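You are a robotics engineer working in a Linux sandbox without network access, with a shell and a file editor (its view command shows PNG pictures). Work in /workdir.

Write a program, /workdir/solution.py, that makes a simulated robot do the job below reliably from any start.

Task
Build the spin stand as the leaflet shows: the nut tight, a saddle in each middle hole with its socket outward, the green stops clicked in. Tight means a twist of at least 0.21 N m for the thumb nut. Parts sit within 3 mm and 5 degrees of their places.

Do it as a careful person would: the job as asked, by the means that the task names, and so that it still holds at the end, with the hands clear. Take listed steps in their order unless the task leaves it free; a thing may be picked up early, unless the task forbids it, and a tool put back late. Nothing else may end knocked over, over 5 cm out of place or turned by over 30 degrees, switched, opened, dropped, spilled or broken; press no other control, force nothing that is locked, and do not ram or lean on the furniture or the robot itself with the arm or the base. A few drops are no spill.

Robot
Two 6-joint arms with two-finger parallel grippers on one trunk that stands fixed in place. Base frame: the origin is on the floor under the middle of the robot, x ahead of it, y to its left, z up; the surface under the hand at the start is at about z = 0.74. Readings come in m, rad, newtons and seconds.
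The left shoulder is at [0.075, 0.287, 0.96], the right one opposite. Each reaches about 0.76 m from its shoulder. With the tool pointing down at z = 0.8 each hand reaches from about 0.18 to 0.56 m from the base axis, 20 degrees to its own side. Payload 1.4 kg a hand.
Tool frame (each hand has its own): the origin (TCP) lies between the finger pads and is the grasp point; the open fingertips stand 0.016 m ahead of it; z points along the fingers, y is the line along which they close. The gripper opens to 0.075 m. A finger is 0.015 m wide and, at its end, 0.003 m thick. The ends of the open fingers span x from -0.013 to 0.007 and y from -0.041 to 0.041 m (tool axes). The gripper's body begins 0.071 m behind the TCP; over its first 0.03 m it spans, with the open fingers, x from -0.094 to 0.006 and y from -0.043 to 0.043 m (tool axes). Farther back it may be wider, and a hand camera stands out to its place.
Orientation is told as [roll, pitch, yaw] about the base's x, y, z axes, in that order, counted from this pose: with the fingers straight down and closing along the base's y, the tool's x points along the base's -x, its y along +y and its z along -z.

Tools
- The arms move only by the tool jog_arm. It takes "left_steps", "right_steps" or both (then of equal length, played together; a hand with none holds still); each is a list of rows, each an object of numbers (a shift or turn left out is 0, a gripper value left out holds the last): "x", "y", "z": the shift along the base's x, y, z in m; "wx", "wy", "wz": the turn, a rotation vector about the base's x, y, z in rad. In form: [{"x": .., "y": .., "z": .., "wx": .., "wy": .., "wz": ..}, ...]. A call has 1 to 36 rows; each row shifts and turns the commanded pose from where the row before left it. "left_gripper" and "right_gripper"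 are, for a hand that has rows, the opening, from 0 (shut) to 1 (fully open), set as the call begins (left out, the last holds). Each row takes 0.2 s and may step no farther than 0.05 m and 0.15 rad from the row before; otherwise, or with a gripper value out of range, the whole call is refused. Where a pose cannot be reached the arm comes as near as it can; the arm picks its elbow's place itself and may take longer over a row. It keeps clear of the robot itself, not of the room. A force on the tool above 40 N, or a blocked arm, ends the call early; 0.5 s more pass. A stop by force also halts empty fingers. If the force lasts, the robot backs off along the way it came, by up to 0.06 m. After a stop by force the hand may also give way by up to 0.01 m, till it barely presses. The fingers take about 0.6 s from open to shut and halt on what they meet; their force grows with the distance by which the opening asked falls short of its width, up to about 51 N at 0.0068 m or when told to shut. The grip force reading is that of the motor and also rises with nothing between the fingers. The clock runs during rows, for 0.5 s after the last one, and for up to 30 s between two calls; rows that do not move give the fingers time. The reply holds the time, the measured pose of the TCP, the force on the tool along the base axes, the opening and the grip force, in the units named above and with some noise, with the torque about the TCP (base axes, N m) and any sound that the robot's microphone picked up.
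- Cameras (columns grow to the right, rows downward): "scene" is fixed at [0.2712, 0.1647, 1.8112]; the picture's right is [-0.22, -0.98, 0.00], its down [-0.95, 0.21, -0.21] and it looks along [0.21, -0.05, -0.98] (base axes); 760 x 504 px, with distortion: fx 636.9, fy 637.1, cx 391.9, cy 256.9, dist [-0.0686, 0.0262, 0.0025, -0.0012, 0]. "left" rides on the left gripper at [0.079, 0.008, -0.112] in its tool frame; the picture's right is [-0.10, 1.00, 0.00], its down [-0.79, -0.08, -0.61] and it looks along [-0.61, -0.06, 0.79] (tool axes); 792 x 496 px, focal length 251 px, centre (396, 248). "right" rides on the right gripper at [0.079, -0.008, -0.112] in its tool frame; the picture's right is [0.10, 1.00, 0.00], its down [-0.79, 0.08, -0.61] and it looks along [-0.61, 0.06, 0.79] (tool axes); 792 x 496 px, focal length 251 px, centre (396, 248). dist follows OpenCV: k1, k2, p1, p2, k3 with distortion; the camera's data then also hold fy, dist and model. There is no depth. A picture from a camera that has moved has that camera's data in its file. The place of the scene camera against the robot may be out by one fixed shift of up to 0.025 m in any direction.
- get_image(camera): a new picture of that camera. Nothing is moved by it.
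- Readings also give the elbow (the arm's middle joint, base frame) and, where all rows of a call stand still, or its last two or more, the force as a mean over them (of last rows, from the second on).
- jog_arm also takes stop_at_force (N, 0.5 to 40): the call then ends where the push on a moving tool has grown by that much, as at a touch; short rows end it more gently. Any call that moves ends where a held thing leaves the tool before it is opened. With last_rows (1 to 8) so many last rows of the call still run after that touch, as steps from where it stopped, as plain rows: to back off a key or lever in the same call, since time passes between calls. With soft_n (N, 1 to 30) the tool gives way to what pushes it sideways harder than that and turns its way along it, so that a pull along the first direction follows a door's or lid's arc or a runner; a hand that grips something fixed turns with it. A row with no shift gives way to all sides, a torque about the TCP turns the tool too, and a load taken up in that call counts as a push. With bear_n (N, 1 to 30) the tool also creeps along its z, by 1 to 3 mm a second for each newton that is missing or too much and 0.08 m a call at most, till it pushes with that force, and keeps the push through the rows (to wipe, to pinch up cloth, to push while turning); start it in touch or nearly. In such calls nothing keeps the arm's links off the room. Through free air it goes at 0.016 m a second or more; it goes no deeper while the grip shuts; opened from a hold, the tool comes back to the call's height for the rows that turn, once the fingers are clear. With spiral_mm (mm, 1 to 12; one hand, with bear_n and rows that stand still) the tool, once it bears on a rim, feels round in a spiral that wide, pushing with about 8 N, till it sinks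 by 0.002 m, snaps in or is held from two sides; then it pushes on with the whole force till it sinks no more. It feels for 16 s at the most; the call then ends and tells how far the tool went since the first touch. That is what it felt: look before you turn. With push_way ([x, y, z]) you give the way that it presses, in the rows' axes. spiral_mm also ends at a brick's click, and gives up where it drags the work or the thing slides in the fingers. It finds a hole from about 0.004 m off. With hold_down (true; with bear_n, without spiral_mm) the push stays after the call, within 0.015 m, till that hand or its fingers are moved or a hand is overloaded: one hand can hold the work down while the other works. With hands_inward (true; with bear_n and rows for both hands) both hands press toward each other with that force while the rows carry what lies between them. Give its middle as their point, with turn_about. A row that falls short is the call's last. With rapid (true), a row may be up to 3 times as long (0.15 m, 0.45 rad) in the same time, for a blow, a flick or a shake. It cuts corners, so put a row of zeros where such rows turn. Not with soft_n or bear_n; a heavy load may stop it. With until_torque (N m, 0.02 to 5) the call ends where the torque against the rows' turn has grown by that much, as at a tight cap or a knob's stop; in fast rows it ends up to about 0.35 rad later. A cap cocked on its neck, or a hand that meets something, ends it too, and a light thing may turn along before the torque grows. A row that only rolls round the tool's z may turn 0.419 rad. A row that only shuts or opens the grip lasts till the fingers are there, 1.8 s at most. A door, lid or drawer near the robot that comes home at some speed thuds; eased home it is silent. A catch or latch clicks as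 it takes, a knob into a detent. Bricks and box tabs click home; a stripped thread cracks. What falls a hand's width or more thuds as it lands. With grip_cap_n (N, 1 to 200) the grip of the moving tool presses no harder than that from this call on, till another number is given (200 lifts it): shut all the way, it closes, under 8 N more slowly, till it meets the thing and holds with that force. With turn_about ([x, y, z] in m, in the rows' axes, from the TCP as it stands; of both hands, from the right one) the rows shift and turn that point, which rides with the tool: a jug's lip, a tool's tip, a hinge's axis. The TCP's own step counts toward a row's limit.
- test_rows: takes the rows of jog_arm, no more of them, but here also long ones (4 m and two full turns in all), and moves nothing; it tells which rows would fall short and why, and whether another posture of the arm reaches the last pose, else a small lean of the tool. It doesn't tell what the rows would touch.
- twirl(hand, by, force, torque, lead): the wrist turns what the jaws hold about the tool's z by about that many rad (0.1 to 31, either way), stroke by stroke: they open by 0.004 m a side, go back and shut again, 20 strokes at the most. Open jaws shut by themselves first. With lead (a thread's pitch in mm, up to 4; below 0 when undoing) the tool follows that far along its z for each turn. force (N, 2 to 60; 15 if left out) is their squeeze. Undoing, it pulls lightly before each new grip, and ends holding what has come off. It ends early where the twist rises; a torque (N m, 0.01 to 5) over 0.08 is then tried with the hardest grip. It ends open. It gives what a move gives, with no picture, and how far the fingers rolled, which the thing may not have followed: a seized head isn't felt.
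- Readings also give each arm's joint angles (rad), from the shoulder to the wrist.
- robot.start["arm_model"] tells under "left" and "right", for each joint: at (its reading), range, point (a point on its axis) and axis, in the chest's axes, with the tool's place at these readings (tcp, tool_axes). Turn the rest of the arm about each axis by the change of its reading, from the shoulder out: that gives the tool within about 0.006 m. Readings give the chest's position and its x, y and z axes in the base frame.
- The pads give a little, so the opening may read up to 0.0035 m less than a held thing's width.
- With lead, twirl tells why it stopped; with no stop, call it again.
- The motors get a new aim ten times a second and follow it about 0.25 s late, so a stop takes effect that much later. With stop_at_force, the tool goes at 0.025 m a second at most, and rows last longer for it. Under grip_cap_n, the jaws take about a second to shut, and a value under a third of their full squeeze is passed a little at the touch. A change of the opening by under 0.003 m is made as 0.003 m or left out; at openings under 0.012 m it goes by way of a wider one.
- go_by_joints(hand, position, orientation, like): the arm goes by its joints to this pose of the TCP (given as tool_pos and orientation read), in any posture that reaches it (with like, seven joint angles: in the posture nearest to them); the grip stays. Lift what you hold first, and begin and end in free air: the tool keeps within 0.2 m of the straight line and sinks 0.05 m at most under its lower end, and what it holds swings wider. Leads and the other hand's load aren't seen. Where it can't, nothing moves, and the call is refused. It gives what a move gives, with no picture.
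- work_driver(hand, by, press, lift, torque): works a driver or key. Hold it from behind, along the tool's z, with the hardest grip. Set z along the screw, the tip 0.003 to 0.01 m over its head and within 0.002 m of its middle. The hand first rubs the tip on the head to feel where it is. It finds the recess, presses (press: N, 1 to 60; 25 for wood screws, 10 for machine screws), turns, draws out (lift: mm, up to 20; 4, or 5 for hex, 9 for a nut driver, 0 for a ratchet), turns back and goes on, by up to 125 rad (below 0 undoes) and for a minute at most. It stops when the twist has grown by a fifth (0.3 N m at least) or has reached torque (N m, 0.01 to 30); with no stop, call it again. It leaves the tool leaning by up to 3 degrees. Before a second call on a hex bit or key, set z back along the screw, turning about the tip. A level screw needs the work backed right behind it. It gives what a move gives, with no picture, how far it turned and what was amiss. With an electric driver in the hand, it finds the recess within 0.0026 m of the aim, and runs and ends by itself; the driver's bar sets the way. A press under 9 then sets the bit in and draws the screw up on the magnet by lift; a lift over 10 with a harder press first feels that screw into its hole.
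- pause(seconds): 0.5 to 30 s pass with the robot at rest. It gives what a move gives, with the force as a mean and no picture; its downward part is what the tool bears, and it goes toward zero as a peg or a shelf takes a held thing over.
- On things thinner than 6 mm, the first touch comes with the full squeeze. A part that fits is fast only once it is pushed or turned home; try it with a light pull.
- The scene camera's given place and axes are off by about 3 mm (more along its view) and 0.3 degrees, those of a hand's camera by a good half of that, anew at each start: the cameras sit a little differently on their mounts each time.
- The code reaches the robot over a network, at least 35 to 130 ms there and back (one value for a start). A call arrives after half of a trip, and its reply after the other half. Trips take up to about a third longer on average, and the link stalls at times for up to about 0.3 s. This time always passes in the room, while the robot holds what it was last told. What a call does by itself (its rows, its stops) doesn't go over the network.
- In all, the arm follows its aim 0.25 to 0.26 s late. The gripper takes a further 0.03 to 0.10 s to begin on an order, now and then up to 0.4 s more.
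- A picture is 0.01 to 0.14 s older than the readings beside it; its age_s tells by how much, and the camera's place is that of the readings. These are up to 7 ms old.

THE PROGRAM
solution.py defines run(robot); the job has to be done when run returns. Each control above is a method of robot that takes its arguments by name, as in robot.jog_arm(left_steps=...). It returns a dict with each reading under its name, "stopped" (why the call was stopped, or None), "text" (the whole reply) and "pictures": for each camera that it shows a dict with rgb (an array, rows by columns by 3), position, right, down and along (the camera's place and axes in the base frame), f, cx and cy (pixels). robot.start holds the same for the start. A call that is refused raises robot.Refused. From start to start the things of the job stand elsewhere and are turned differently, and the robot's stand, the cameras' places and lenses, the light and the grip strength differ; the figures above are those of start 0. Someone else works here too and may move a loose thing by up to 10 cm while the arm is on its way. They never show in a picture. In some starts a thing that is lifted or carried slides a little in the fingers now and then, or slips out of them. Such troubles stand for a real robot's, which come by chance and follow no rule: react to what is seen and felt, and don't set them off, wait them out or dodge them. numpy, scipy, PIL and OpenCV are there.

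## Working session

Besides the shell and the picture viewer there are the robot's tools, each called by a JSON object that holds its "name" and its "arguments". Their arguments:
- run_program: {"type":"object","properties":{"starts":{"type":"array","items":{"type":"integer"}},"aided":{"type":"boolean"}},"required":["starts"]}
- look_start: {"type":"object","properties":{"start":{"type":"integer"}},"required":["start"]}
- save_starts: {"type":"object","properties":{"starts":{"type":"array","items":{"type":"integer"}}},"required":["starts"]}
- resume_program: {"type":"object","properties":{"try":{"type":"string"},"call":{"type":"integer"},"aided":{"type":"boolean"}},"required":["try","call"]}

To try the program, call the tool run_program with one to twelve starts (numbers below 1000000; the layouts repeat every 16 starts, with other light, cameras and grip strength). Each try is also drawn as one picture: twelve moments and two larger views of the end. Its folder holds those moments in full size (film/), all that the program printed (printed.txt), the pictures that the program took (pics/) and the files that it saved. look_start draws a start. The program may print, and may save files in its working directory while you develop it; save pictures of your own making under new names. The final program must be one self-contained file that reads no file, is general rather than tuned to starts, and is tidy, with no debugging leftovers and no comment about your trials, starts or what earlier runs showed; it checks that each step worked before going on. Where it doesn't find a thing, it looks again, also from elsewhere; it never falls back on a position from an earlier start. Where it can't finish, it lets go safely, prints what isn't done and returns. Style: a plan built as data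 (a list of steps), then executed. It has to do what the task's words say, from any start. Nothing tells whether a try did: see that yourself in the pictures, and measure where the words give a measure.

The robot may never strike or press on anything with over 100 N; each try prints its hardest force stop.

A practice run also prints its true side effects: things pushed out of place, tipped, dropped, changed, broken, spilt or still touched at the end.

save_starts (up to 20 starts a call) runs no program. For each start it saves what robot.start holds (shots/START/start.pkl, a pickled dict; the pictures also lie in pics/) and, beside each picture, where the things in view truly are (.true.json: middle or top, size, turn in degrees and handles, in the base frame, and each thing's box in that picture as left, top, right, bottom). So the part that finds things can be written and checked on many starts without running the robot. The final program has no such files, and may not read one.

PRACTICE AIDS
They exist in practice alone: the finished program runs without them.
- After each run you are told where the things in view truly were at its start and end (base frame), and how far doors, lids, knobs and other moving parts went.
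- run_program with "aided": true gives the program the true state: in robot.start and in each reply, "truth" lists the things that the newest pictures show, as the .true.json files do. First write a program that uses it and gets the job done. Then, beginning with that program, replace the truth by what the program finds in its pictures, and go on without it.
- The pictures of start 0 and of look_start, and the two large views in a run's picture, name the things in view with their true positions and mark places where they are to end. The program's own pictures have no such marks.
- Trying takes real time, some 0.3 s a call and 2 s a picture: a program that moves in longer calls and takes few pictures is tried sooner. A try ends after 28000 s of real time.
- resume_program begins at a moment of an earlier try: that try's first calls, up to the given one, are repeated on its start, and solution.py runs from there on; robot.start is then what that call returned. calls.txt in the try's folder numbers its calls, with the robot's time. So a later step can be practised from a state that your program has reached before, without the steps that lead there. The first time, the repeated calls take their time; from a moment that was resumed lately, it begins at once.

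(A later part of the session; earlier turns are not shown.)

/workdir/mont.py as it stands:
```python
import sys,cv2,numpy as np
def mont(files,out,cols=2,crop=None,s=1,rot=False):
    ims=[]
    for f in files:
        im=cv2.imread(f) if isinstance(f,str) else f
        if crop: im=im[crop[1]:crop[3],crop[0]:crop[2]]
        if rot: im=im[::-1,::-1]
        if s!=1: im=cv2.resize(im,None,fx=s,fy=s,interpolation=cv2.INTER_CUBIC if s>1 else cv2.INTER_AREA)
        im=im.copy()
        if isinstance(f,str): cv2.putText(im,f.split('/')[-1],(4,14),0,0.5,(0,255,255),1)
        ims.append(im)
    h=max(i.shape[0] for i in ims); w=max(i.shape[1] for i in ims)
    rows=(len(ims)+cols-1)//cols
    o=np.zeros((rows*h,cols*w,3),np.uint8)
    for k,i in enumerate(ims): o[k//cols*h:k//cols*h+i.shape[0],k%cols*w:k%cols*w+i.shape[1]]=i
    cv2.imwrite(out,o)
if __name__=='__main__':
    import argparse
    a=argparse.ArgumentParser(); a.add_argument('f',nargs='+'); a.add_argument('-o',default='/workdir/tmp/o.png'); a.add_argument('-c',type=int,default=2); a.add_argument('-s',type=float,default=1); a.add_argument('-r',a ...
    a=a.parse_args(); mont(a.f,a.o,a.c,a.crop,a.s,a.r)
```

```bash
cd /workdir && cat src/f_parts.py src/f_seats.py src/g_search.py
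```

```text
# ---------------------------------------------------------------- the gripper (tool frame, mm)

PAD = np.array([1.0, 0, 9.5]) * MM
FINGER_END = [(7.2, 0, 13.2), (7.2, 2.15, 13.2), (5.7, 0, 14.7), (5.7, 2, 14.7), (-3.3, 0, 14.7), (-3.3, 2, 14.7),
              (-7.7, 0, 12.4), (-7.7, 2, 12.4)]
FINGER_WAIST = [(7.2, 0.7, -13.1), (7.2, 6.9, -13.1), (-29.3, 0.7, -13.1), (-29.3, 3.7, -13.1)]
FINGER_ROOT = [(7.2, 24.35, -55), (7.2, 3, -55), (-42.5, 1.9, -29.4), (-42.5, 5, -29.4), (-64.5, 3, -55),
               (-64.5, 10, -55)]


def gripper_shape(opening):
    """The gripper as its own camera sees it; only the fingers' outer edges are fitted."""
    fingers = [Solid((np.array(piece + FINGER_WAIST) * MM + Y * opening / 2) * (1, side, 1), "black")
               for piece in (FINGER_END, FINGER_ROOT) for side in (-1, 1)]
    wide = opening / 2 / MM + 26
    shape = Shape(fingers + [box(None, (-92, 9), (-wide, wide), (-72, -54)), box(None, (-94, 6), (-46, 46), (-102, -70)),
                             Solid(np.vstack([circle(32, z, 8, (-44, 0)) for z in (-150, -100)]))])
    x, y, z = shape.edges[:, :2].mean(1).T / MM
    keep = (z > -50) & (x > -45) & ~((x > 6) & (z < 8) & (np.abs(y) - opening / 2 / MM < 2.8))
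    shape.edges, shape.ranges = shape.edges[keep], shape.ranges[keep]
    return shape


def gripper_bulk(opening):
    """The gripper with its camera and wrist, as the other hand's obstacle."""
    return Shape(gripper_shape(opening).solids + [box(None, (-20, 104), (-24, 24), (-138, -100)),
                                                  box(None, (-88, 0), (-44, 44), (-250, -140))])


def finger_balls():
    """Balls (x, y, z, radius) that cover a finger, with more to spare away from its end."""
    balls = [(x, y, z, 0) for x, z in ((7, 14.5), (5.5, 16), (1, 16), (-3.3, 16), (-8, 13.5)) for y in (0, 2.8)]
    for z, count in ((9, 4), (4, 5), (-2, 6), (-9, 6), (-17, 6), (-27, 6), (-38, 6), (-50, 6)):
        back = np.interp(z, (-55, 13), (-65, -8))
        radius = np.interp(z, (-55, -13, 13), (9, 4, 1.5))
        for x in np.linspace(7.5 - radius / 2, back + radius / 2, count):
            balls.append((x, radius, z, radius))
            if z < -20 and x > -20:
                balls.append((x, np.interp(z, (-55, -13), (18, 4)), z, radius))
    return np.array(balls)


FINGER_BALLS = finger_balls()
BODY_BALLS = np.array([(x, y, -80, 23) for x in (-78, -54, -30, -5) for y in (-30, -10, 10, 30)]
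                      + [(-44, 0, z, 40) for z in (-110, -140, -170)] + [(10, 0, -122, 12), (35, 0, -122, 12),
                                                                        (60, 0, -122, 12), (86, -6, -121, 21),
                                                                        (86, 6, -121, 21)])
SLIDE_BALLS = np.array([(x, 16, -64, 16) for x in (-82, -62, -42, -22, -2)])


def gripper_balls(opening, chosen=slice(None)):
    """Middles and radii of the balls that cover the gripper, at one or several openings."""
    moving = np.vstack([FINGER_BALLS, SLIDE_BALLS])
    balls = np.vstack([moving, moving * (1, -1, 1, 1), BODY_BALLS]) * MM
    ways = np.repeat([Y / 2, -Y / 2, 0 * Y], [len(moving), len(moving), len(BODY_BALLS)], 0)
    return balls[chosen, :3] + np.multiply.outer(opening, ways[chosen]), balls[chosen, 3]


# ---------------------------------------------------------------- the parts

NO_SLACK = (0.3 * MM, 0.002, 0.002)
STAND_LEVEL = TABLE + 26 * MM


@dataclass(eq=False)
class Kind:
    """A kind of part.

    poses: how it may lie over a point of the table; yaws: the turns that look different;
    twin: a pose of nearly the same outline; slack: its freedom in height, roll and pitch as it lies.
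    """
    name: str
    colour: str
    shape: Shape
    count: int = 1
    poses: tuple = (np.eye(4),)
    yaws: tuple = (0.0,)
    twin: np.ndarray = None
    slack: tuple = NO_SLACK

    @property
    def round(self):
        return len(self.yaws) == 1 and self.twin is None


def washer(colour, radius, top, bore, bottom=0.0, sides=32):
    return Shape([lathe(colour, (radius, bottom), (radius, top), sides=sides)], [hole(colour, bore, top)])


def hub_shape():
    arc = [(27.8 * np.cos(angle), 27.8 * np.sin(angle)) for angle in np.linspace(24.8, 65.2, 5) * DEG]
    lug = np.array([(x, y, z) for x, y in arc + [(11.65, 11.65)] for z in (50, 56.2)]
                   + [(max(x, 13.25), max(y, 13.25), 57.8) for x, y in arc + [(0, 0)]]) * MM
    return Shape([lathe("red", (17.6, 0), (17.6, 44)), lathe("red", (27.8, 44), (27.8, 50)),
                  lathe("steel", (3.9, 50), (3.9, 76), (2.9, 77), sides=16)]
                 + [Solid(lug * (x, y, 1), "red") for x in (-1, 1) for y in (-1, 1)])


def arm_shape(colour, bridge):
    """An arm whose notch leaves a bridge between these heights."""
    return Shape([box(colour, (11.7 * end, 150 * end), (-11, 11), (0, 10)) for end in (-1, 1)]
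                 + [box(colour, (-11.7, 11.7), (-11, 11), bridge)],
                 [hole(colour, 4.2, bridge[1])]
                 + [hole(colour, 3.7, 10, (x * end, 0)) for x in (70, 100, 130) for end in (-1, 1)])


POSTS = tuple(itertools.product((25, 95), (-125, -195)))


def jig_shape():
    """The tray, the rack and the arms' rests, which are screwed down round the base."""
    solids = [box("wood", (5, 115), (-215, -105), (0, 8)), box("wood", (-57, 127), (-280, -244), (0, 12))]
    solids += [Solid(np.vstack([circle(radius, z, 8, post) for z in heights]))
               for post in POSTS for radius, heights in ((12, (8, 18)), (4, (18, 23)))]
    for side in (-1, 1):
        solids.append(box("wood", (162, 178), (59 * side, 277 * side), (0, 4)))
        solids += [box("wood", (150, 190), (y * side - 6, y * side + 6), (0, 12)) for y in (53, 283)]
    return Shape(solids)


def raised(height):
    return pose(Z * height * MM)


def steps_of(degrees, span):
    return tuple(np.arange(0, span, degrees) * DEG)


HALF_TURN = flat_pose((0, 0, 0), np.pi)
ON_TRAY = (raised(18), raised(0))
ON_RESTS = dict(poses=(raised(10), raised(0)), yaws=steps_of(3, 180), slack=(4 * MM, 0.002, 0.04))
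SADDLE_LEG = 9.5
STOP_TOP = 29.3 * MM

BASE = Kind("base", "blue", Shape([
    lathe("blue", (73.5, 0), (74.66, 2.55), (74.66, 14.5), (73.06, 16.1), (30, 19), sides=64),
    lathe("blue", (30, 19), (20, 28)), lathe("blue", (20, 28), (20, 30)), lathe("steel", (6, 30), (6, 82.5), (4.4, 84.1), sides=20)]))
JIG = Kind("jig", "wood", jig_shape())
LEAFLET = Kind("leaflet", "white", Shape([
    Solid(np.array([(x + thick, y, z) for x, z in ((0, 3), (160, 266)) for y in (-210, 210) for thick in (0, 2)]) * MM, "white"),
    Solid(np.array([(x, y, z) for x, z in ((3, 0), (3, 3), (210, 0), (163, 262)) for y in (-208, 208)]) * MM)]),
    yaws=tuple(np.arange(-30, 31, 4) * DEG), slack=(1 * MM, 0.002, 0.01))
RING = Kind("bearing ring", "steel", washer("steel", 17.6, 4.5, 6.4), 2, ON_TRAY)
CAGE = Kind("ball cage", "brass", Shape([lathe("brass", (18.1, 2), (18.1, 4)), lathe(None, (13, 0), (13, 2), sides=8)],
                                        [hole("brass", 6.4, 4)]), 1, ON_TRAY)
DISC = Kind("clamp disc", "white", washer("white", 20, 3.8, 4.2), 1, ON_TRAY)
HUB = Kind("red hub", "red", hub_shape(), twin=flat_pose((0, 0, 0), 45 * DEG))
SILVER_ARM = Kind("silver arm", "steel", arm_shape("steel", (0, 5)), **ON_RESTS)
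BLACK_ARM = Kind("black arm", "black", arm_shape("black", (5, 10)), **ON_RESTS)
NUT = Kind("thumb nut", "black", washer("black", 15.5, 12.5, 4.1))
SADDLE = Kind("saddle", "yellow", Shape(
    [box("yellow", (-21.85, 21.85), (-15.9, 15.9), (SADDLE_LEG, 18.7))]
    + [box("yellow", (-21.85, 21.85), (11.7 * side, 15.9 * side), (0, SADDLE_LEG)) for side in (-1, 1)],
    [hole("yellow", 3.9, 18.7, (13, 0))]), 4, yaws=steps_of(10, 180), twin=HALF_TURN)
PEG = Kind("green stop", "green", Shape([lathe("green", (7.9, 8.2), (7.9, 29.3), sides=20),
                                         lathe("steel", (2.2, 0), (3.55, 1.4), (3.55, 8.2), sides=16)]), 4,
           (pose((-18.75 * MM, 0, 7.9 * MM), turn(Y * np.pi / 2)),), steps_of(15, 180),
           pose((0, 0, 37.5 * MM), turn(Y * np.pi)))
PARTS = (HUB, SILVER_ARM, BLACK_ARM, SADDLE, PEG, DISC, RING, CAGE, NUT)


@dataclass(eq=False)
class Thing:
    """A thing at its pose. A mounted one is fast once it is screwed tight or clicked in."""
    kind: Kind
    frame: np.ndarray
    mounted: bool = False
    fast: bool = False
    detours: float = 0.0

    @property
    def place(self):
        return self.frame[:3, 3]

    @property
    def middle(self):
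        return carry(self.frame, self.kind.shape.middle)

    @property
    def aloft(self):
        return self.place[2] > STAND_LEVEL


@dataclass
class Seat:
    """Where a kind belongs: at one of some poses on a carrier. It engages from travel above them.

    drop is how far above them it may be let go; below zero, how much room the fingers need to spare.
    """
    kind: Kind
    carriers: tuple
    poses: np.ndarray
    travel: float
    drop: float = 6.5 * MM
    clicks: bool = False

    def holds(self, step):
        """Whether a thing that is this step off one of the poses is in the seat, or has only to be clicked in."""
        return length(step[:2]) < 3.5 * MM and abs(step[2]) < (9 if self.clicks else 3) * MM and length(step[3:]) < 0.13


def any_yaw(x, height, degrees=10):
    return flat_pose(np.array([x, 0, height]) * MM, np.array(steps_of(degrees, 360)))


LOWER_RING_SEAT = Seat(RING, (BASE,), any_yaw(0, 30), 54 * MM)
CAGE_SEAT = Seat(CAGE, (BASE,), any_yaw(0, 34), 48 * MM)
UPPER_RING_SEAT = Seat(RING, (BASE,), any_yaw(0, 40), 44 * MM)
HUB_SEAT = Seat(HUB, (BASE,), any_yaw(0, 44), 40 * MM)
SILVER_SEAT = Seat(SILVER_ARM, (HUB,), any_yaw(0, 50, 90), 27 * MM, 9.5 * MM)
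BLACK_SEAT = Seat(BLACK_ARM, (SILVER_ARM,), any_yaw(0, 0, 90)[1::2], 22 * MM, 9.5 * MM)
DISC_SEAT = Seat(DISC, (HUB,), any_yaw(0, 60), 17 * MM)
NUT_SEAT = Seat(NUT, (HUB,), any_yaw(0, 71.5), 5.5 * MM)
SADDLE_SEAT = Seat(SADDLE, (SILVER_ARM, BLACK_ARM),
                   flat_pose(np.array([[100, 0, 10 - SADDLE_LEG], [-100, 0, 10 - SADDLE_LEG]]) * MM, np.array([0, np.pi])),
                   SADDLE_LEG * MM)
PEG_SEAT = Seat(PEG, (SADDLE,), any_yaw(13, 10.5), 8.2 * MM, -1.5 * MM, clicks=True)
SEATS = (LOWER_RING_SEAT, CAGE_SEAT, UPPER_RING_SEAT, HUB_SEAT, SILVER_SEAT, BLACK_SEAT, DISC_SEAT, NUT_SEAT, SADDLE_SEAT,
         PEG_SEAT)
ON_TABLE = Seat(None, (), None, 10 * MM)


# ---------------------------------------------------------------- finding things on the table

GOOD_FIT = 0.3
SURE_FIT = 0.39
CELL = 2 * MM
CORNER = np.array([0.19, -0.76])
CELLS = (340, 760)


def colour_map(views, colour, height):
    """Seen from above, how much the plane at this height has a colour, over all the views."""
    grid = np.stack(np.meshgrid(*(np.arange(1.5, count, 4) for count in CELLS), indexing="ij"), -1) * CELL + CORNER
    points = np.concatenate([grid, np.full(grid.shape[:2] + (1,), height)], -1)
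    total, weights = np.zeros((2,) + CELLS, np.float32)
    for view in views:
        rays = points - view.place
        sharpness = (-rays[..., 2] * view.focal[0] / length(rays) ** 2 / 1000) ** 2 * (rays @ view.pose[:3, 2] > 0.04)
        pixels = cv2.resize(view.pixels(points).astype(np.float32), CELLS[::-1])
        weight = cv2.resize(sharpness.astype(np.float32), CELLS[::-1]) * cv2.remap(
            (view.hidden == 0).astype(np.uint8), pixels, None, cv2.INTER_NEAREST)
        seen = weight > 0.01
        rgb = cv2.remap(view.rgb, pixels, None, cv2.INTER_LINEAR)[seen].astype(np.float32)
        total[seen] += weight[seen] * likeness(rgb, view.table_tone, np.array(COLOURS[colour]))
        weights += weight
    return total / (weights + 0.03)


def stencil(outlines):
    """Weights that add up what lies within convex outlines and take off what lies round them."""
    half = int(max(np.abs(outline).max() for outline in outlines) / CELL) + 6
    inside = np.zeros((2 * half + 1, 2 * half + 1), np.uint8)
    for outline in outlines:
        corners = np.rint((outline[:, ::-1] / CELL + half) * 16).astype(np.int32)
        cv2.fillConvexPoly(inside, cv2.convexHull(corners), 1, shift=4)
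    near, far = (cv2.dilate(inside, cv2.getStructuringElement(cv2.MORPH_ELLIPSE, (size, size))) for size in (3, 11))
    return (inside / inside.sum() - (far - near) / (far - near).sum()).astype(np.float32)


def likely_frames(views, kind, lying):
    """Poses at which patches of the kind's colour and footprint lie, with their scores."""
    pieces = [carry(lying, solid.corners) for solid in kind.shape.solids if solid.colour == kind.colour]
    height = np.max([piece[:, 2].max() - min(0.3 * np.ptp(piece[:, 2]), 8 * MM) for piece in pieces])
    if kind is LEAFLET:
        pieces, height = [np.minimum(pieces[0], (0.03, 1, 0))], 0
    colours = colour_map(views, kind.colour, TABLE + height)
    best, yaws = np.zeros((2,) + CELLS, np.float32)
    for yaw in kind.yaws:
        weights = stencil([carry(flat_pose((0, 0, 0), yaw), piece)[:, :2] for piece in pieces])
        score = cv2.filter2D(colours, -1, weights, borderType=cv2.BORDER_REPLICATE)
        yaws[score > best], best = yaw, np.maximum(best, score)
    peaks = np.argwhere((best >= cv2.dilate(best, np.ones((13, 13), np.uint8))) & (best > 0.08))
    return [(best[tuple(peak)], flat_pose(np.r_[peak * CELL + CORNER, TABLE], yaws[tuple(peak)]) @ lying)
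            for peak in peaks]


def best_views(views, shape, frame, count=3):
    """The views that show most of a shape, and largest."""
    points = carry(frame, shape.edges[::max(1, len(shape.edges) // 40), 0])

    def worth(view):
        ahead = (points - view.place) @ view.pose[:3, 2] > 0.03
        return (view.shows(view.pixels(points)) * ahead * view.focal[0] / length(points - view.place)).mean()

    return sorted(views, key=worth, reverse=True)[:count]


def lying_doubt(kind, frame, shift, spin, slack=NO_SLACK):
    """The covariance of a thing that may have slid and turned on the table about its middle."""
    return spread((shift, shift, slack[0]), (*slack[1:], 0 if kind.round else spin),
                  frame[:3, :3] @ kind.shape.middle, turn(yaw_of(frame) * Z))


def fit_lying(views, kind, frame, others, shift, spin, favour=1.0, slack=NO_SLACK):
    """The fit of a thing that lies near frame, or near the twin of that pose if that is better by favour."""
    starts = [frame] + ([frame @ kind.twin] if kind.twin is not None else [])
    fits = [fit_shape(views, kind.shape, start, lying_doubt(kind, start, shift, spin, slack), others) for start in starts]
    return fits[-1] if fits[-1].quality > favour * fits[0].quality else fits[0]


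def overlap(kind, frame, others):
    """Whether a thing at frame would lie inside one of the others, or just under it."""
    points = carry(frame, kind.shape.inside(kind.colour)) + np.multiply.outer((0, 6 * MM, 12 * MM), Z)[:, None]
    return any((shape.distance(where, points) < 0).any(0).mean() > 0.3 for shape, where in others)


def find_jig(views, base):
    """The jig, which stands round the base, turned to where the wood is."""
    frames = flat_pose(base[:3, 3], np.array(steps_of(2, 360)))
    cells = (carry(frames, JIG.shape.inside("wood"))[..., :2] - CORNER) / CELL
    wood = cv2.remap(colour_map(views, "wood", TABLE + 8 * MM), cells[..., ::-1].astype(np.float32), None, cv2.INTER_LINEAR)
    frame = frames[wood.sum(-1).argmax()]
    return fit_shape(best_views(views, JIG.shape, frame, 4), JIG.shape, frame, spread((MM, MM, 0.2 * MM), (0, 0, 0.03)))


def search(views, kind, count, others, hints=(), table=None):
    """Up to count things of a kind that aren't among the others, which are (shape, frame) pairs.

    hints are poses to be tried besides those that the colours suggest on the table.
    """
    guesses = [(score, frame) for lying in kind.poses for score, frame in likely_frames(views, kind, lying)
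               if not overlap(kind, frame, others) and (table is None or table.distance(frame[:3, 3]) < 20 * MM)]
    guesses = sorted(guesses, key=lambda guess: -guess[0])[:(count + 2) * len(kind.poses)]
    guesses = [guess for guess in guesses if guess[0] > 0.3 * guesses[0][0]]
    fits = []
    for score, frame in guesses + [(None, frame) for frame in hints if not overlap(kind, frame, others)]:
        chosen, favour, aloft = best_views(views, kind.shape, frame, 4), 1.0 if score else 1.15, frame[2, 3] > STAND_LEVEL
        spin = 0.2 if len(kind.yaws) == 1 or aloft else kind.yaws[1] - kind.yaws[0]
        slack = (4 * MM, 0.06, 0.06) if aloft else kind.slack if kind is LEAFLET or frame[2, 3] > TABLE + 2 * MM else NO_SLACK
        fit = fit_lying(chosen, kind, frame, others, 25 * MM if kind is LEAFLET else 3 * MM, spin, favour, slack)
        fit = fit_lying(chosen, kind, fit.frame, others, 1.5 * MM, spin / 2, favour, np.divide(slack, 2))
        if fit.quality > (SURE_FIT if aloft else GOOD_FIT):
            fits.append((fit.quality * favour * min(score or 1, 0.5) ** 0.3 * (1.05 if slack is NO_SLACK else 1), fit))
    found = []
    for _, fit in sorted(fits, key=lambda pair: -pair[0]):
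        if len(found) < count and not overlap(kind, fit.frame, others + [(kind.shape, old.frame) for old in found]):
            found.append(fit)
    return found
```

```bash
cd /workdir && cat src/h_hand.py src/g_fitting.py
```

```text
# ---------------------------------------------------------------- one arm

ROW_KEYS = ("x", "y", "z", "wx", "wy", "wz")
FULL_OPENING = 0.075
RUN_UP = np.array([0.006, 0.01, 0.01, 0.025, 0.025, 0.025])
STIFFNESS = np.array([200, 200, 200, 10, 10, 10])
SLOW = 0.1


def paced(side, path, speed):
    """Joint aims, one for each row, along a path of joint angles, starting and ending gently."""
    path = np.asarray(path)
    fine = np.concatenate([np.linspace(a, b, 10, endpoint=False) for a, b in zip(path, path[1:])] + [path[-1:]])
    poses = forward(side, fine)
    steps = step_between(poses[:-1], poses[1:])
    effort = np.max([length(steps[:, :3]) / 0.045, length(steps[:, 3:]) / 0.135,
                     np.abs(np.diff(fine, axis=0)).max(-1) / 0.16], 0) / speed
    way = np.r_[0, np.cumsum(effort + 1e-9)]
    for count in itertools.count(1):
        rates = np.minimum(np.minimum(np.arange(1, count + 1), np.arange(count, 0, -1)) / 3, 1)
        if rates.sum() >= way[-1]:
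            marks = np.cumsum(rates) / rates.sum() * way[-1]
            return np.stack([np.interp(marks, way, column) for column in fine.T], -1)


class Hand:
    """An arm with its gripper and camera. Poses are true ones, in the frame of the map.

    aim is where the joints should come to rest, on average, if nothing is in the tool's way.
    """

    def __init__(self, robot, side):
        self.robot, self.side, self.outward = robot, side, 1 if side == "left" else -1
        self.read(robot.start)
        self.errors = ArmErrors(side, inverse(read_tool(robot.start, side)) @ View(robot.start["pictures"][side]).told)
        self.aim = self.joints
        self.load = self.held = self.width = None
        self.heard, self.setbacks = "", []
        self.parked = self.busy = False

    def read(self, reply):
        self.reply = reply
        self.joints = solve_joints(self.side, read_tool(reply, self.side))
        self.opening = reply[self.side + "_opening"]
        self.force = np.array(reply.get(self.side + "_mean force", reply[self.side + "_force"]))
        self.twist = reply[self.side + "_torque"][2]

    @property
    def tool(self):
        return self.errors.tool(self.joints)

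    @property
    def aimed(self):
        return self.errors.tool(self.aim)

    @property
    def lost_load(self):
        return self.load is not None and self.opening < self.width - 8 * MM

    @property
    def held_up(self):
        """How far above its aim the tool has come to rest."""
        return (self.tool - self.aimed)[2, 3]

    def room(self, tools):
        return joint_room(self.side, self.errors.joints(tools))

    def joints_for(self, tool):
        return within_range(self.side, self.errors.joints(tool))

    def play(self, aims, opening=None, **stops):
        """Sends joint aims as rows. Tells whether they ended early, as the stops allow."""
        grip = {} if opening is None else {self.side + "_gripper": float(np.clip(opening / FULL_OPENING, 0, 1))}
        poses = forward(self.side, np.vstack([self.aim, aims]))
        rows = [dict(zip(ROW_KEYS, map(float, step))) for step in step_between(poses[:-1], poses[1:])]
        self.parked = False
        for first in range(0, len(rows), 36):
            self.read(self.robot.jog_arm(**{self.side + "_steps": rows[first:first + 36]}, **grip, **stops))
            self.heard += self.reply.get("heard") or ""
            if self.reply["stopped"] or "out of reach" in self.reply["text"]:
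                self.aim = self.joints
                if stops and self.reply["stopped"]:
                    return True
                raise Trouble(f"the {self.side} arm fell short: {self.reply['stopped'] or 'out of reach'}")
        self.aim = np.array(aims[-1])
        if self.lost_load:
            raise Trouble(f"the {self.load.kind.name} slipped out of the fingers")
        return False

    def set_opening(self, opening):
        self.play([self.aim], opening)

    def follow(self, path, speed, opening=None):
        self.play(paced(self.side, [self.aim, *path], speed), opening)

    def glide_to(self, tool, speed=SLOW):
        """Moves the aim along a straight line."""
        step = step_between(self.aimed, tool)
        count = int(length(step[:3]) / (10 * MM)) + 1
        self.follow(self.joints_for(nudged(self.aimed, np.outer(np.arange(1, count + 1) / count, step))), speed)

    def rise(self, height):
        goal = shifted(self.aimed, height * (Z if self.load else way_up(self.aimed)))
        self.glide_to(goal, 3 * SLOW)
        if not self.load and length((self.tool - self.aimed)[:3, 3]) > 8 * MM:
            self.learn_aim(1.0)
            self.glide_to(goal, 3 * SLOW)

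    def sink_to(self, tool):
        """Comes down onto a pose after a short run-up, so that friction always acts alike."""
        goal = self.joints_for(tool)
        rise = self.joints_for(shifted(tool, 10 * MM * Z)) - goal
        start = within_range(self.side, goal + np.where(rise < -0.002, -1, 1) * np.maximum(np.abs(rise), RUN_UP))
        self.play(np.vstack([paced(self.side, [self.aim, start], 3 * SLOW), start, paced(self.side, [start, goal], SLOW)]))

    def press(self, tools, force):
        """Pushes down at a pose or along poses. The soft joints are aimed past them by as much as the force will bend them."""
        path = [joints - force * jacobian(self.side, joints)[2] / STIFFNESS for joints in np.atleast_2d(self.joints_for(tools))]
        path = np.clip(path, JOINT_RANGE[:, 0] + 0.03, JOINT_RANGE[:, 1] - 0.03)
        self.play(np.vstack([paced(self.side, [self.aim, *path], 2 * SLOW), path[-1]]))

    def feel_down(self):
        """Lets a held thing that bears on a rim find its hole, and pushes it on lightly. A stop then slackens the arm."""
        if not self.play([self.aim] * 2, bear_n=4, spiral_mm=4, push_way=[0, 0, -1]):
            self.aim = self.joints
            self.play(self.joints_for(shifted(self.tool, np.outer(np.arange(1, 7), -2 * MM * Z))), stop_at_force=1.5)

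    def learn_aim(self, share):
        """Takes in where the joints have come to rest in free air."""
        if self.force[2] > 9 and self.held_up > 3 * MM:
            raise Trouble(f"the {self.side} hand has come down on something")
        self.aim = self.aim + share * (self.joints - self.aim)

    def picture(self):
        """A new view, in which the hand's own gripper is masked."""
        view = View(self.robot.get_image(camera=self.side)["pictures"][self.side], self.side)
        self.joints = self.errors.joints_of(view)
        view.gripper = gripper_shape(self.opening)
        tool = view.told @ inverse(self.errors.eye)
        for solid in view.gripper.solids:
            corners = np.clip(view.pixels(carry(tool, solid.corners)), -3000, 3000).astype(np.int32)
            cv2.fillConvexPoly(view.hidden, cv2.convexHull(corners), 1)
        view.hidden = cv2.dilate(view.hidden, np.ones((5, 5), np.uint8))
        return view

    def find_eye(self, views):
        """Finds how the camera truly sits on the gripper, from the fingers in its views."""
        steps = []
        for view in views:
            own = view.unmasked()
            own.pose = self.errors.told_eye
            fit = fit_shape([own], view.gripper, np.eye(4), spread(2 * MM, 0.002))
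            steps.append(step_between(np.eye(4), fit.frame))
        self.errors.eye = inverse(nudged(np.eye(4), np.median(steps, 0))) @ self.errors.told_eye


# ---------------------------------------------------------------- fitting a shape to pictures

def likeness(rgb, table_tone, ranges, lenient=False):
    """From 0 to 1: how well colours lie in their ranges. A lenient test allows for deep shade."""
    red, green, blue = np.moveaxis(np.log(rgb + 6), -1, 0)
    limits, total = (ranges + table_tone[:, None]).astype(np.float32), 0
    hue = 0.07 + 0.12 * np.clip(np.float32(table_tone[2] - 0.4) - green, 0, 1) if lenient else 0.05
    for index, (tone, width) in enumerate(((red - green, hue), (blue - green, hue), (green, 0.5 if lenient else 0.25))):
        total = total + ((tone - np.clip(tone, limits[..., index, 0], limits[..., index, 1])) / width) ** 2
    return np.exp(-0.5 * total)


def hidden_by(shapes, eye, points):
    """Which points one of the (shape, frame) pairs hides from an eye."""
    rays, result = unit(points - eye), np.zeros(len(points), bool)
    for shape, frame in shapes:
        way = carry(frame, shape.middle) - eye
        if (way @ way - (rays @ way) ** 2 < shape.radius ** 2).any():
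            result |= shape.blocks(frame, eye, points)
    return result


class Outline:
    """Points on a shape's visible edges in one view, and how edge-like the picture is across them."""
    STEP = 0.5

    def __init__(self, view, shape, frame, others, spacing):
        eye = carry(inverse(frame), view.place)
        start, end, first, second = shape.edges.transpose(1, 0, 2)
        fronts = [((eye - start) * normal).sum(-1) > 0 for normal in (first, second)]
        rim = fronts[0] != fronts[1]
        usable = rim | (fronts[0] & ((first * second).sum(-1) < 0.85))
        corners = carry(frame, shape.edges[:, :2])
        usable &= view.shows(view.pixels(corners)).any(-1) & ((corners - view.place) @ view.pose[:3, 2] > 0.03).all(-1)
        spans = length(np.diff(view.pixels(corners), axis=1)[:, 0]) * usable
        ends = np.cumsum(spans)
        marks = np.arange(0.5 * spacing, ends[-1], max(spacing, ends[-1] / 500))
        edge = np.searchsorted(ends, marks)
        part = (ends[edge] - marks) / spans[edge]
        along, outward = (end - start)[edge], unit(first + second)[edge]
        local = start[edge] + part[:, None] * along
        across = unit(np.cross(local - eye, along))
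        across *= np.sign((across * outward).sum(-1) + 1e-9)[:, None]
        points, lifted = carry(frame, local), carry(frame, local + 0.3 * MM * outward)
        seen = view.shows(view.pixels(points))
        seen[seen] = ~hidden_by([(shape, frame), *others], view.place, lifted[seen])
        self.view, self.edge, self.part, self.local = view, edge[seen], part[seen], local[seen]
        self.rim, self.ranges = rim[self.edge], shape.ranges[self.edge]
        self.pixels = view.pixels(points[seen])
        tangent = unit(view.pixels(carry(frame, self.local + 1e-4 * unit(along[seen]))) - self.pixels)
        self.normals = tangent[:, ::-1] * (1, -1)
        aside = view.pixels(carry(frame, self.local + 1e-4 * across[seen])) - self.pixels
        self.normals *= np.sign((self.normals * aside).sum(-1))[:, None]

    def __len__(self):
        return len(self.local)

    def offsets(self, frame):
        """How far the points move outward if the shape stands at frame, and the derivatives."""
        points = carry(frame, self.local)
        by_point = np.einsum("ni,nij->nj", self.normals * self.view.focal, projection(self.view.pose, points)[1])
        return (((self.view.pixels(points) - self.pixels) * self.normals).sum(-1),
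                by_step(by_point[:, None], points - frame[:3, 3])[:, 0])

    def scan(self, reach):
        """Samples the picture across the points, up to reach pixels either way."""
        self.half = int(reach / self.STEP)
        across = np.arange(-self.half - 5, self.half + 6)[:, None] * self.STEP * self.normals[:, None]
        sideways = (self.normals[:, ::-1] * (1, -1))[:, None]
        lines = [(self.pixels[:, None] + across + aside * sideways).astype(np.float32) for aside in (-1, 0, 1)]
        colours = sum(cv2.remap(self.view.rgb, line, None, cv2.INTER_LINEAR, borderMode=cv2.BORDER_REPLICATE)
                      .astype(np.float32) for line in lines) / 3
        colours = (colours[:, :-2] + 2 * colours[:, 1:-1] + colours[:, 2:]) / 4
        self.jump = length(colours[:, 5:-3] - colours[:, 3:-5])
        level = length(colours[:, 4:-4]) + 60
        inner = likeness(colours[:, :-8], self.view.table_tone, self.ranges[:, None], True)
        outer = likeness(colours[:, 8:], self.view.table_tone, self.ranges[:, None])
        strength = 1 - np.exp(-(self.jump / level / 0.06) ** 2)
        peaks = (self.jump >= np.roll(self.jump, 1, 1)) & (self.jump > np.roll(self.jump, -1, 1))
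        peaks[:, [0, -1]] = False
        self.answer = (peaks * strength * (0.1 + 0.9 * inner) * self.view.shows(lines[1][:, 5:-5])
                       * np.where(self.rim[:, None], 1 - 0.6 * outer, 0.6 * outer)).astype(np.float32)

    def score(self, offsets, width):
        """The summed answers for columns of offsets, with the answers widened."""
        kernel = np.exp(-0.5 * (np.arange(-12, 13) / 4.0) ** 2)
        wide = self.answer.copy()
        for shift in range(1, int(3 * width / self.STEP) + 1):
            fade = np.interp(shift * self.STEP / width, np.arange(13) / 4.0, kernel[12:])
            wide[:, shift:] = np.maximum(wide[:, shift:], fade * self.answer[:, :-shift])
            wide[:, :-shift] = np.maximum(wide[:, :-shift], fade * self.answer[:, shift:])
        index = np.rint(offsets / self.STEP).astype(int) + self.half
        inside = (index >= 0) & (index <= 2 * self.half)
        return (np.take_along_axis(wide, np.clip(index, 0, 2 * self.half), 1) * inside).sum(0)

    def nearest(self, offsets, width):
        """For each point the likeliest edge near its offset: where it lies and how sure it is."""
        grid = np.arange(-self.half, self.half + 1) * self.STEP
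        rated = self.answer / (1 + ((grid - offsets[:, None]) / width) ** 2) ** 2
        rows, best = np.arange(len(self)), np.clip(rated.argmax(1), 1, 2 * self.half - 1)
        before, top, after = (self.jump[rows, best + shift] for shift in (-1, 0, 1))
        fine = np.clip(0.5 * (after - before) / np.maximum(2 * top - before - after, 1e-6), -0.5, 0.5)
        return grid[best] + fine * self.STEP, rated[rows, best]


@dataclass
class Fit:
    frame: np.ndarray
    quality: float = 0.0
    points: int = 0


def fit_shape(views, shape, frame, doubt, others=()):
    """The pose near frame at which a shape's edges fit the views best; doubt is frame's covariance.

    A seventh unknown lets all outlines swell a little, as blur and contrast make them do.
    """
    values, vectors = np.linalg.eigh(doubt)
    root = np.c_[vectors * np.sqrt(np.maximum(values, 0)), np.zeros(6)]
    state, result = np.zeros(7), Fit(frame)
    draws = np.random.default_rng(0).standard_normal((7, 1200))
    draws[:, 0] = draws[6] = 0
    for scope in (1.0, 0.35, 0.0):
        now = nudged(frame, root @ state)
        outlines = [line for line in (Outline(view, shape, now, others, 2.5) for view in views) if len(line) > 3]
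        if not outlines:
            return Fit(frame)
        scores = -1.5 * ((state[:, None] + scope * draws) ** 2).sum(0)
        for line in outlines:
            slope = line.offsets(now)[1] @ root * scope
            swing = np.percentile(length(slope), 80)
            line.scan(np.clip(3 + 2.5 * swing, 4, 40))
            line.width = np.clip(0.25 * swing, 0.8, 3.0)
            scores += line.score(slope @ draws, line.width) if scope else 0
        state = state + scope * draws[:, scores.argmax()]
        for widen in (2.0, 1.5, 1.0, 1.0):
            normal, pull, support = np.eye(7), -state, 0.0
            for line in outlines:
                offsets, slope = line.offsets(nudged(frame, root @ state))
                slope = slope @ root
                slope[:, 6] = 0.25 * line.rim
                offsets = offsets + slope[:, 6] * state[6]
                found, weight = line.nearest(offsets, widen * line.width * 1.3)
                normal = normal + slope.T @ (slope * weight[:, None]) / line.width ** 2
                pull = pull + slope.T @ (weight * (found - offsets)) / line.width ** 2
                support += np.minimum(weight / np.where(line.rim, 0.6, 0.4), 1).sum()
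            state = state + np.linalg.solve(normal, pull)
        count = sum(map(len, outlines))
        result = Fit(nudged(frame, root @ state), support / count, count)
    return result
```

```bash
cd /workdir && cat dev/closing.py dev/ed.py dev/stub.py; cat src/d_mapping.py | sed -n 60,181p
```

```text
from ov import *
import re,glob
np.set_printoptions(precision=1,suppress=True,linewidth=200,floatmode='fixed')
for s in sys.argv[2:]:
    run=f'{sys.argv[1]}_start{s}'; V,N,F=views(run); T=open(f'/workdir/runs/{run}/trace.txt').read().split('\n')
    for i,l in enumerate(T):
        if 'take.set_opening' in l and ' look ' in T[i+1]:
            c=int(T[i+1].split()[0]); nxt=[k for k in sorted(N) if k>c][:4]
            if not nxt or not N[nxt[0]]['load']: continue
            n1=N[nxt[0]]; K=KINDS[n1['load']]
            if 'arm' in K.name or K is HUB: continue
            v=getview(run,V,N,c).unmasked() ; v.tool=N[c]['tool']; g=gripper_shape(N[c]['opening'])
            fr=v.tool@n1['held']
            th=min([t for t in N[c]['things'] if t[0]==K.name],key=lambda t:length(t[1][:3,3]-fr[:3,3]))
            oth=[(KINDS[n].shape,f) for n,f,m in N[c]['things'] if f is not th[1]]+[(g,v.tool)]
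            fit=fit_shape([v],K.shape,th[1],lying_doubt(K,th[1],2*MM,0.06),oth)
            h=v.tool[:3,1]; h=unit(np.array([h[1],-h[0],0])) # horizontal, away from the camera
            d=(fit.frame-fr)[:3,3]*1e3; out=[]
            for k in nxt[1:4]:
                f=[f for f in F.get(k,[]) if f['who']=='fit_held']
                if len(f)>1 and N[k]['load']:
                    y=N[k]['tool'][:3,1]; hh=unit(np.array([y[1],-y[0],0])); e=[(x['frame']-x['start'])[:3,3]*1e3 for x in f[:2]]
                    out.append(f"[{e[0]@hh:+.1f} {e[0][2]:+.1f}|{e[1]@hh:+.1f} {e[1][2]:+.1f} q{f[1]['quality']:.2f}]")
            res=[x for x in T[i:i+120] if re.search('slip_on.feel_down|missed its|slid in|let_go.set_op',x)][:1]
            print(s,c,f'{K.name[:9]:9s} q{fit.quality:.2f} fwd{d@h:+.1f} z{d[2]:+.1f}',*out,'MISS' if res and 'let_go' not in res[0] else '')
def sub(f,a,b,n=1):
    f='/workdir/src/'+f if '/' not in f else f
    s=open(f).read(); assert a in s,(f,a); open(f,'w').write(s.replace(a,b,n))
def between(f,a,b,new):
    f='/workdir/src/'+f if '/' not in f else f
    s=open(f).read(); i=s.index(a); j=s.index(b,i+1) if b else len(s); open(f,'w').write(s[:i]+new+s[j:])
import sys; sys.path.insert(0,'/workdir/dev')
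from harness import *
def run(robot):
    drive(begin(robot),troubles=4)
    def __init__(self, scene):
        self.spots = scene.on_level(self.prepare(scene))
        self.blur = 1.5 * MM

    @staticmethod
    def prepare(view):
        pixels, noise = find_speckles(view)
        view.marks, view.noise = view.slopes(pixels), noise / view.focal[0]
        return pixels

    def match(self, view, camera):
        """For each speckle of the view the nearest one of the map, with errors and derivatives."""
        slopes, by_point, depth = projection(camera, self.spots)
        slopes[depth < 0.03] = 1e3
        nearest = cKDTree(slopes).query(view.marks)[1]
        by_camera = -by_step(by_point[nearest], self.spots[nearest] - camera[:3, 3])
        return nearest, view.marks - slopes[nearest], by_camera, by_point[nearest], depth[nearest]

    def settle(self, view, expected, doubt, step, widths):
        """Draws a camera pose onto the map. Gives a score, the pose, its firmness and the hits."""
        prior = np.linalg.inv(doubt)
        for width in widths:
            _, error, slope, _, depth = self.match(view, nudged(expected, step))
            noise = width * np.hypot(view.noise, self.blur / np.maximum(depth, 0.03))
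            miss = length(error) / noise
            weight = 1 / (noise * (1 + (miss / 2.5) ** 2)) ** 2
            firmness = np.einsum("n,nia,nib->ab", weight, slope, slope)
            pull = np.einsum("n,nia,ni->a", weight, slope, error) - prior @ step
            step = step + np.linalg.solve(firmness + prior, pull)
        score = np.exp(-0.25 * miss ** 2).sum() - 0.1 * step @ prior @ step
        return score, nudged(expected, step), firmness, int((miss < 2.5).sum())

    def search(self, view, expected, doubt):
        """Tries many camera poses round the expected one and settles the likeliest."""
        steps = np.random.default_rng(0).multivariate_normal(np.zeros(6), doubt, 3000)
        ground, depth = meet_level(nudged(expected, steps), view.marks[:70])
        away = cKDTree(self.spots).query(ground, distance_upper_bound=0.03)[0]
        scores = np.exp(-0.5 * (away / (0.02 * depth)) ** 2).sum(-1)
        return max((self.settle(view, expected, doubt, step, (3, 2.5, 2, 1.5, 1, 1, 1))
                    for step in steps[np.argsort(-scores)[:20]]), key=lambda result: result[0])

    def place(self, view, errors):
        """Finds a hand picture's true pose and lets the arm's errors learn from it."""
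        view.joints = errors.joints_of(view)
        view.pose, doubt = errors.expect(view.joints)
        self.prepare(view)
        view.hits, view.doubt = 0, doubt
        if len(view.marks) < 4:
            return
        wanted = max(5, 0.4 * len(view.marks))
        result = self.settle(view, view.pose, doubt, np.zeros(6), (6, 4, 2.5, 1.5, 1, 1))
        if result[3] < wanted or np.trace(doubt[3:, 3:]) > 0.02 ** 2:
            result = max(result, self.search(view, view.pose, 1.5 * doubt), key=lambda found: found[0])
        if result[3] >= max(5, 0.15 * len(view.marks)):
            _, view.pose, firmness, view.hits = result
            view.doubt = np.linalg.inv(np.linalg.inv(doubt) + firmness)
            errors.learn(view.joints, view.pose, firmness)

    def adjust(self, views, errors):
        """One step of a joint least-squares fit of the views, the arms' errors and the map."""
        first = {side: 6 * len(views) + 11 * index for index, side in enumerate(errors)}
        size = 6 * len(views) + 11 * len(errors)
        normal = np.diag(np.r_[np.zeros(size), np.full(2 * len(self.spots), 1e3)])
        pull, seen = np.zeros(len(normal)), np.zeros(len(self.spots))

        def add(columns, slope, error):
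            np.add.at(normal, (columns[:, :, None], columns[:, None]), np.swapaxes(slope, 1, 2) @ slope)
            np.add.at(pull, columns, np.einsum("nia,ni->na", slope, error))

        for index, view in enumerate(views):
            own = 6 * index + np.arange(6)
            spot, error, by_camera, by_point, depth = self.match(view, view.pose)
            miss = length(error) / np.hypot(view.noise, self.blur / np.maximum(depth, 0.03))
            weight = (miss < 3) / view.noise / np.sqrt(1 + (miss / 1.5) ** 2)
            view.known = miss < 3
            np.add.at(seen, spot[view.known], 1)
            add(np.c_[np.tile(own, (len(spot), 1)), size + 2 * spot, size + 2 * spot + 1],
                np.concatenate([by_camera, by_point[..., :2]], -1) * weight[:, None, None], error * weight[:, None])
            if view.side:
                camera, slope = errors[view.side].camera(view.joints)
                scale = 1 / np.repeat([0.8 * MM, 0.003], 3)
                add(np.r_[own, first[view.side] + np.arange(11)][None], (np.c_[np.eye(6), -slope] * scale[:, None])[None],
                    (step_between(view.pose, camera) * scale)[None])
            else:
                scale = 1 / np.repeat([15 * MM, 0.006], 3)
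                add(own[None], np.diag(scale)[None], (step_between(view.pose, view.told) * scale)[None])
        for side, arm in errors.items():
            add(first[side] + np.arange(11)[None], np.diag(1 / arm.FIRST)[None], (-arm.values / arm.FIRST)[None])
        change = np.linalg.solve(normal, pull)
        for index, view in enumerate(views):
            view.pose = nudged(view.pose, change[6 * index:6 * index + 6])
        for side, arm in errors.items():
            arm.values = arm.values + change[first[side]:first[side] + 11]
        self.spots[:, :2] += change[size:].reshape(-1, 2)
        return seen

    def add_spots(self, views):
        """Adds the speckles that the hand pictures show and the map lacks."""
        found = [meet_level(view.pose, view.marks[~view.known]) for view in views if view.side]
        points = np.vstack([points[depth < 0.45] for points, depth in found])
        tree, used, new = cKDTree(points), np.zeros(len(points), bool), []
        for point in points:
            group = [index for index in tree.query_ball_point(point, 2.5 * MM) if not used[index]]
            if len(group) > 1:
                used[group] = True
                new.append(points[group].mean(0))
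        self.spots = np.vstack([self.spots] + new)

    def refine(self, views, errors):
        """Makes the rough map of the scene camera a fine one, from placed hand pictures."""
        for blur in (1.5, 1.0, 0.5, 0.3):
            self.blur = blur * MM
            self.adjust(views, errors)
            seen = self.adjust(views, errors)
            self.spots = self.spots[seen >= (1 if blur > 0.5 else 2)]
            if blur > 0.3:
                self.add_spots(views)
        self.blur = 0.25 * MM
        for arm in errors.values():
            arm.play = spread(0.4 * MM, 0.0015)
```

```bash
cd /workdir && cat dev/tools.py | head -150; cat src/e_shapes.py
```

```text
import os; os.environ['OMP_NUM_THREADS']='1'; os.environ['OPENBLAS_NUM_THREADS']='1'
import sys,time,pickle,json; sys.path.insert(0,'/workdir/dev'); sys.path.insert(0,'/workdir')
from lib import *
from mont import mont
np.set_printoptions(precision=4,suppress=True,linewidth=200)
def overlay(view,items,zoom=4,pad=12,others=(),found=False,size=None,gam=0.8):
    """items: (shape,frame). Returns an upright zoomed crop with the outlines."""
    L=[Outline(view,s,f,[o for o in items if o[0] is not s]+list(others),1.5) for s,f in items]
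    P=np.vstack([view.pixels(carry(f,s.corners)) for s,f in items])
    lo=np.clip(P.min(0)-pad,0,view.size-8).astype(int); hi=np.clip(P.max(0)+pad,lo+8,view.size).astype(int)
    if size: zoom=size/max(hi-lo)
    im=(255*(view.rgb[lo[1]:hi[1],lo[0]:hi[0],::-1]/255.)**gam).astype(np.uint8)
    im=cv2.resize(im,None,fx=zoom,fy=zoom,interpolation=cv2.INTER_CUBIC)
    for l in L:
        for p,r in zip(l.pixels,l.rim):
            q=((p-lo+0.5)*zoom-0.5).round().astype(int)
            if 0<=q[0]<im.shape[1] and 0<=q[1]<im.shape[0]: im[q[1]:q[1]+1+(zoom>5),q[0]:q[0]+1+(zoom>5)]=(255,0,255) if r else (255,255,0)
    return im[::-1,::-1].copy() if view.side else im
def load004(run):
    log=pickle.load(open(f'/workdir/runs/{run}/log.pkl','rb')); st=log[0][2]
    err={h:ArmErrors(h,inverse(read_tool(st,h))@View(st['pictures'][h]).told) for h in ['left','right']}
    V=[View(r['pictures'][kw['camera']],None if kw['camera']=='scene' else kw['camera']) for n,kw,r in log if n=='get_image']
    M=SpeckleMap(V[0])
    for v in V[1:]: M.place(v,err[v.side])
    V=[V[0]]+[v for v in V[1:] if v.side and v.hits]
    M.refine(V,err)
    return V,M,err
def truth(start): return json.load(open(f'/workdir/shots/{start%16}/pics/000_scene.true.json'))['things']
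# ---------------------------------------------------------------- shapes

# Ranges of (red over green, blue over green, green), as logarithms against the table's tone.
COLOURS = {
    "yellow": [(-0.05, 0.6), (-3.0, -0.7), (-1.8, 1.0)],
    "green": [(-3.0, -0.4), (-1.0, 0.6), (-2.2, 0.7)],
    "red": [(0.25, 3.5), (-0.45, 0.8), (-3.5, 0.3)],
    "blue": [(-3.0, -0.35), (0.33, 1.6), (-2.5, 0.3)],
    "black": [(-0.3, 0.1), (0.0, 0.6), (-3.5, -0.65)],
    "steel": [(-0.25, 0.0), (0.11, 0.5), (-1.0, 1.0)],
    "white": [(-0.25, -0.02), (0.12, 0.5), (-0.1, 1.2)],
    "brass": [(0.05, 0.6), (-1.6, -0.45), (-1.6, 0.7)],
    "wood": [(0.1, 0.5), (-0.9, -0.2), (-1.3, 0.4)],
}


class Solid:
    """A convex piece of one colour: its planes, and its edges with the normals on their two sides."""

    def __init__(self, corners, colour=None):
        self.corners, self.colour = np.asarray(corners, float), colour
        hull = ConvexHull(self.corners)
        self.planes = np.unique(hull.equations.round(7), axis=0)
        normals, edges = hull.equations[:, :3], []
        for facet, (indices, neighbours) in enumerate(zip(hull.simplices, hull.neighbors)):
            for corner, other in enumerate(neighbours):
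                if other > facet and normals[facet] @ normals[other] < 0.99999:
                    edges.append([*self.corners[np.delete(indices, corner)], normals[facet], normals[other]])
        self.edges = np.array(edges)
        self.middle = (self.corners.min(0) + self.corners.max(0)) / 2
        self.radius = length(self.corners - self.middle).max()

    def distance(self, points):
        """A lower bound on the distance of points; below zero inside."""
        return (points @ self.planes[:, :3].T + self.planes[:, 3]).max(-1)

    def blocks(self, eye, points):
        """Whether the piece stands between an eye and points."""
        at_eye = self.planes[:, :3] @ eye + self.planes[:, 3]
        rise = at_eye - (points @ self.planes[:, :3].T + self.planes[:, 3])
        crossing = at_eye / np.where(np.abs(rise) < 1e-12, 1e-12, rise)
        enter = np.where(rise > -1e-12, crossing, 0).max(-1)
        return np.maximum(enter, 0) < np.where(rise < -1e-12, crossing, 1).min(-1, initial=1)


def circle(radius, height, sides=32, middle=(0, 0)):
    angles = np.arange(sides) * 2 * np.pi / sides
    return np.c_[radius * np.cos(angles) + middle[0], radius * np.sin(angles) + middle[1],
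                 np.full(sides, height)] * MM


def lathe(colour, *profile, sides=32):
    """A round piece through (radius, height) pairs in mm."""
    return Solid(np.vstack([circle(radius, height, sides) for radius, height in profile]), colour)


def box(colour, xs, ys, zs):
    return Solid(np.array(list(itertools.product(xs, ys, zs))) * MM, colour)


def hole(colour, radius, height, middle=(0, 0), facing=Z):
    """The rim of a hole in a level face, as edges."""
    rim = circle(radius, height, 24, middle)
    after = np.roll(rim, -1, 0)
    return colour, np.stack([rim, after, np.tile(facing, (24, 1)), unit(rim.mean(0) - (rim + after) / 2)], 1)


def in_pieces(edges):
    """The edges cut into pieces of 6 mm at most."""
    counts = np.ceil(length(edges[:, 1] - edges[:, 0]) / (6 * MM)).astype(int)
    pieces = np.repeat(edges, counts, 0)
    span = (pieces[:, 1] - pieces[:, 0]) / np.repeat(counts, counts)[:, None]
    pieces[:, 0] += span * np.concatenate([np.arange(count) for count in counts])[:, None]
    pieces[:, 1] = pieces[:, 0] + span
    return pieces


class Shape:
    """Solids and holes. A part's origin is the middle of its underside, with z up."""

    def __init__(self, solids, holes=()):
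        self.solids = solids
        groups = [(solid.colour, self.free_edges(solid)) for solid in solids if solid.colour] + list(holes)
        self.edges = np.vstack([edges for _, edges in groups] or [np.zeros((0, 4, 3))])
        self.ranges = np.array([COLOURS[colour] for colour, edges in groups for _ in edges])
        self.corners = np.vstack([solid.corners for solid in solids])
        self.middle = (self.corners.min(0) + self.corners.max(0)) / 2
        self.radius = length(self.corners - self.middle).max()

    def free_edges(self, solid):
        """The edges of a solid, without those where it joins another."""
        edges = in_pieces(solid.edges)
        first, second = edges[:, 2], edges[:, 3]
        cosine = (first * second).sum(-1, keepdims=True)
        free = np.ones(len(edges), bool)
        for face, side in ((first, second), (second, first)):
            probes = edges[:, :2].mean(1) + 0.1 * MM * face - 0.4 * MM * unit(side - cosine * face)
            for other in self.solids:
                free &= (other is solid) | (other.distance(probes) > 0)
        return edges[free]

    def inside(self, colour):
        """Points well inside the solids of a colour."""
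        return np.vstack([0.35 * solid.middle + 0.65 * solid.corners for solid in self.solids if solid.colour == colour])

    def distance(self, frame, points):
        """A lower bound on the distance of points, exact enough within 5 cm."""
        local = carry(inverse(frame), points)
        result = np.maximum(self.corners.min(0) - local, local - self.corners.max(0)).max(-1)
        near = result < 0.05
        if near.any():
            result[near] = np.min([solid.distance(local[near]) for solid in self.solids], 0)
        return result

    def blocks(self, frame, eye, points):
        eye, points = carry(inverse(frame), eye), carry(inverse(frame), points)
        rays, result = unit(points - eye), np.zeros(len(points), bool)
        for solid in self.solids:
            way = solid.middle - eye
            near = ~result & (way @ way - (rays @ way) ** 2 < solid.radius ** 2)
            if near.any():
                result[near] = solid.blocks(eye, points[near])
        return result
```

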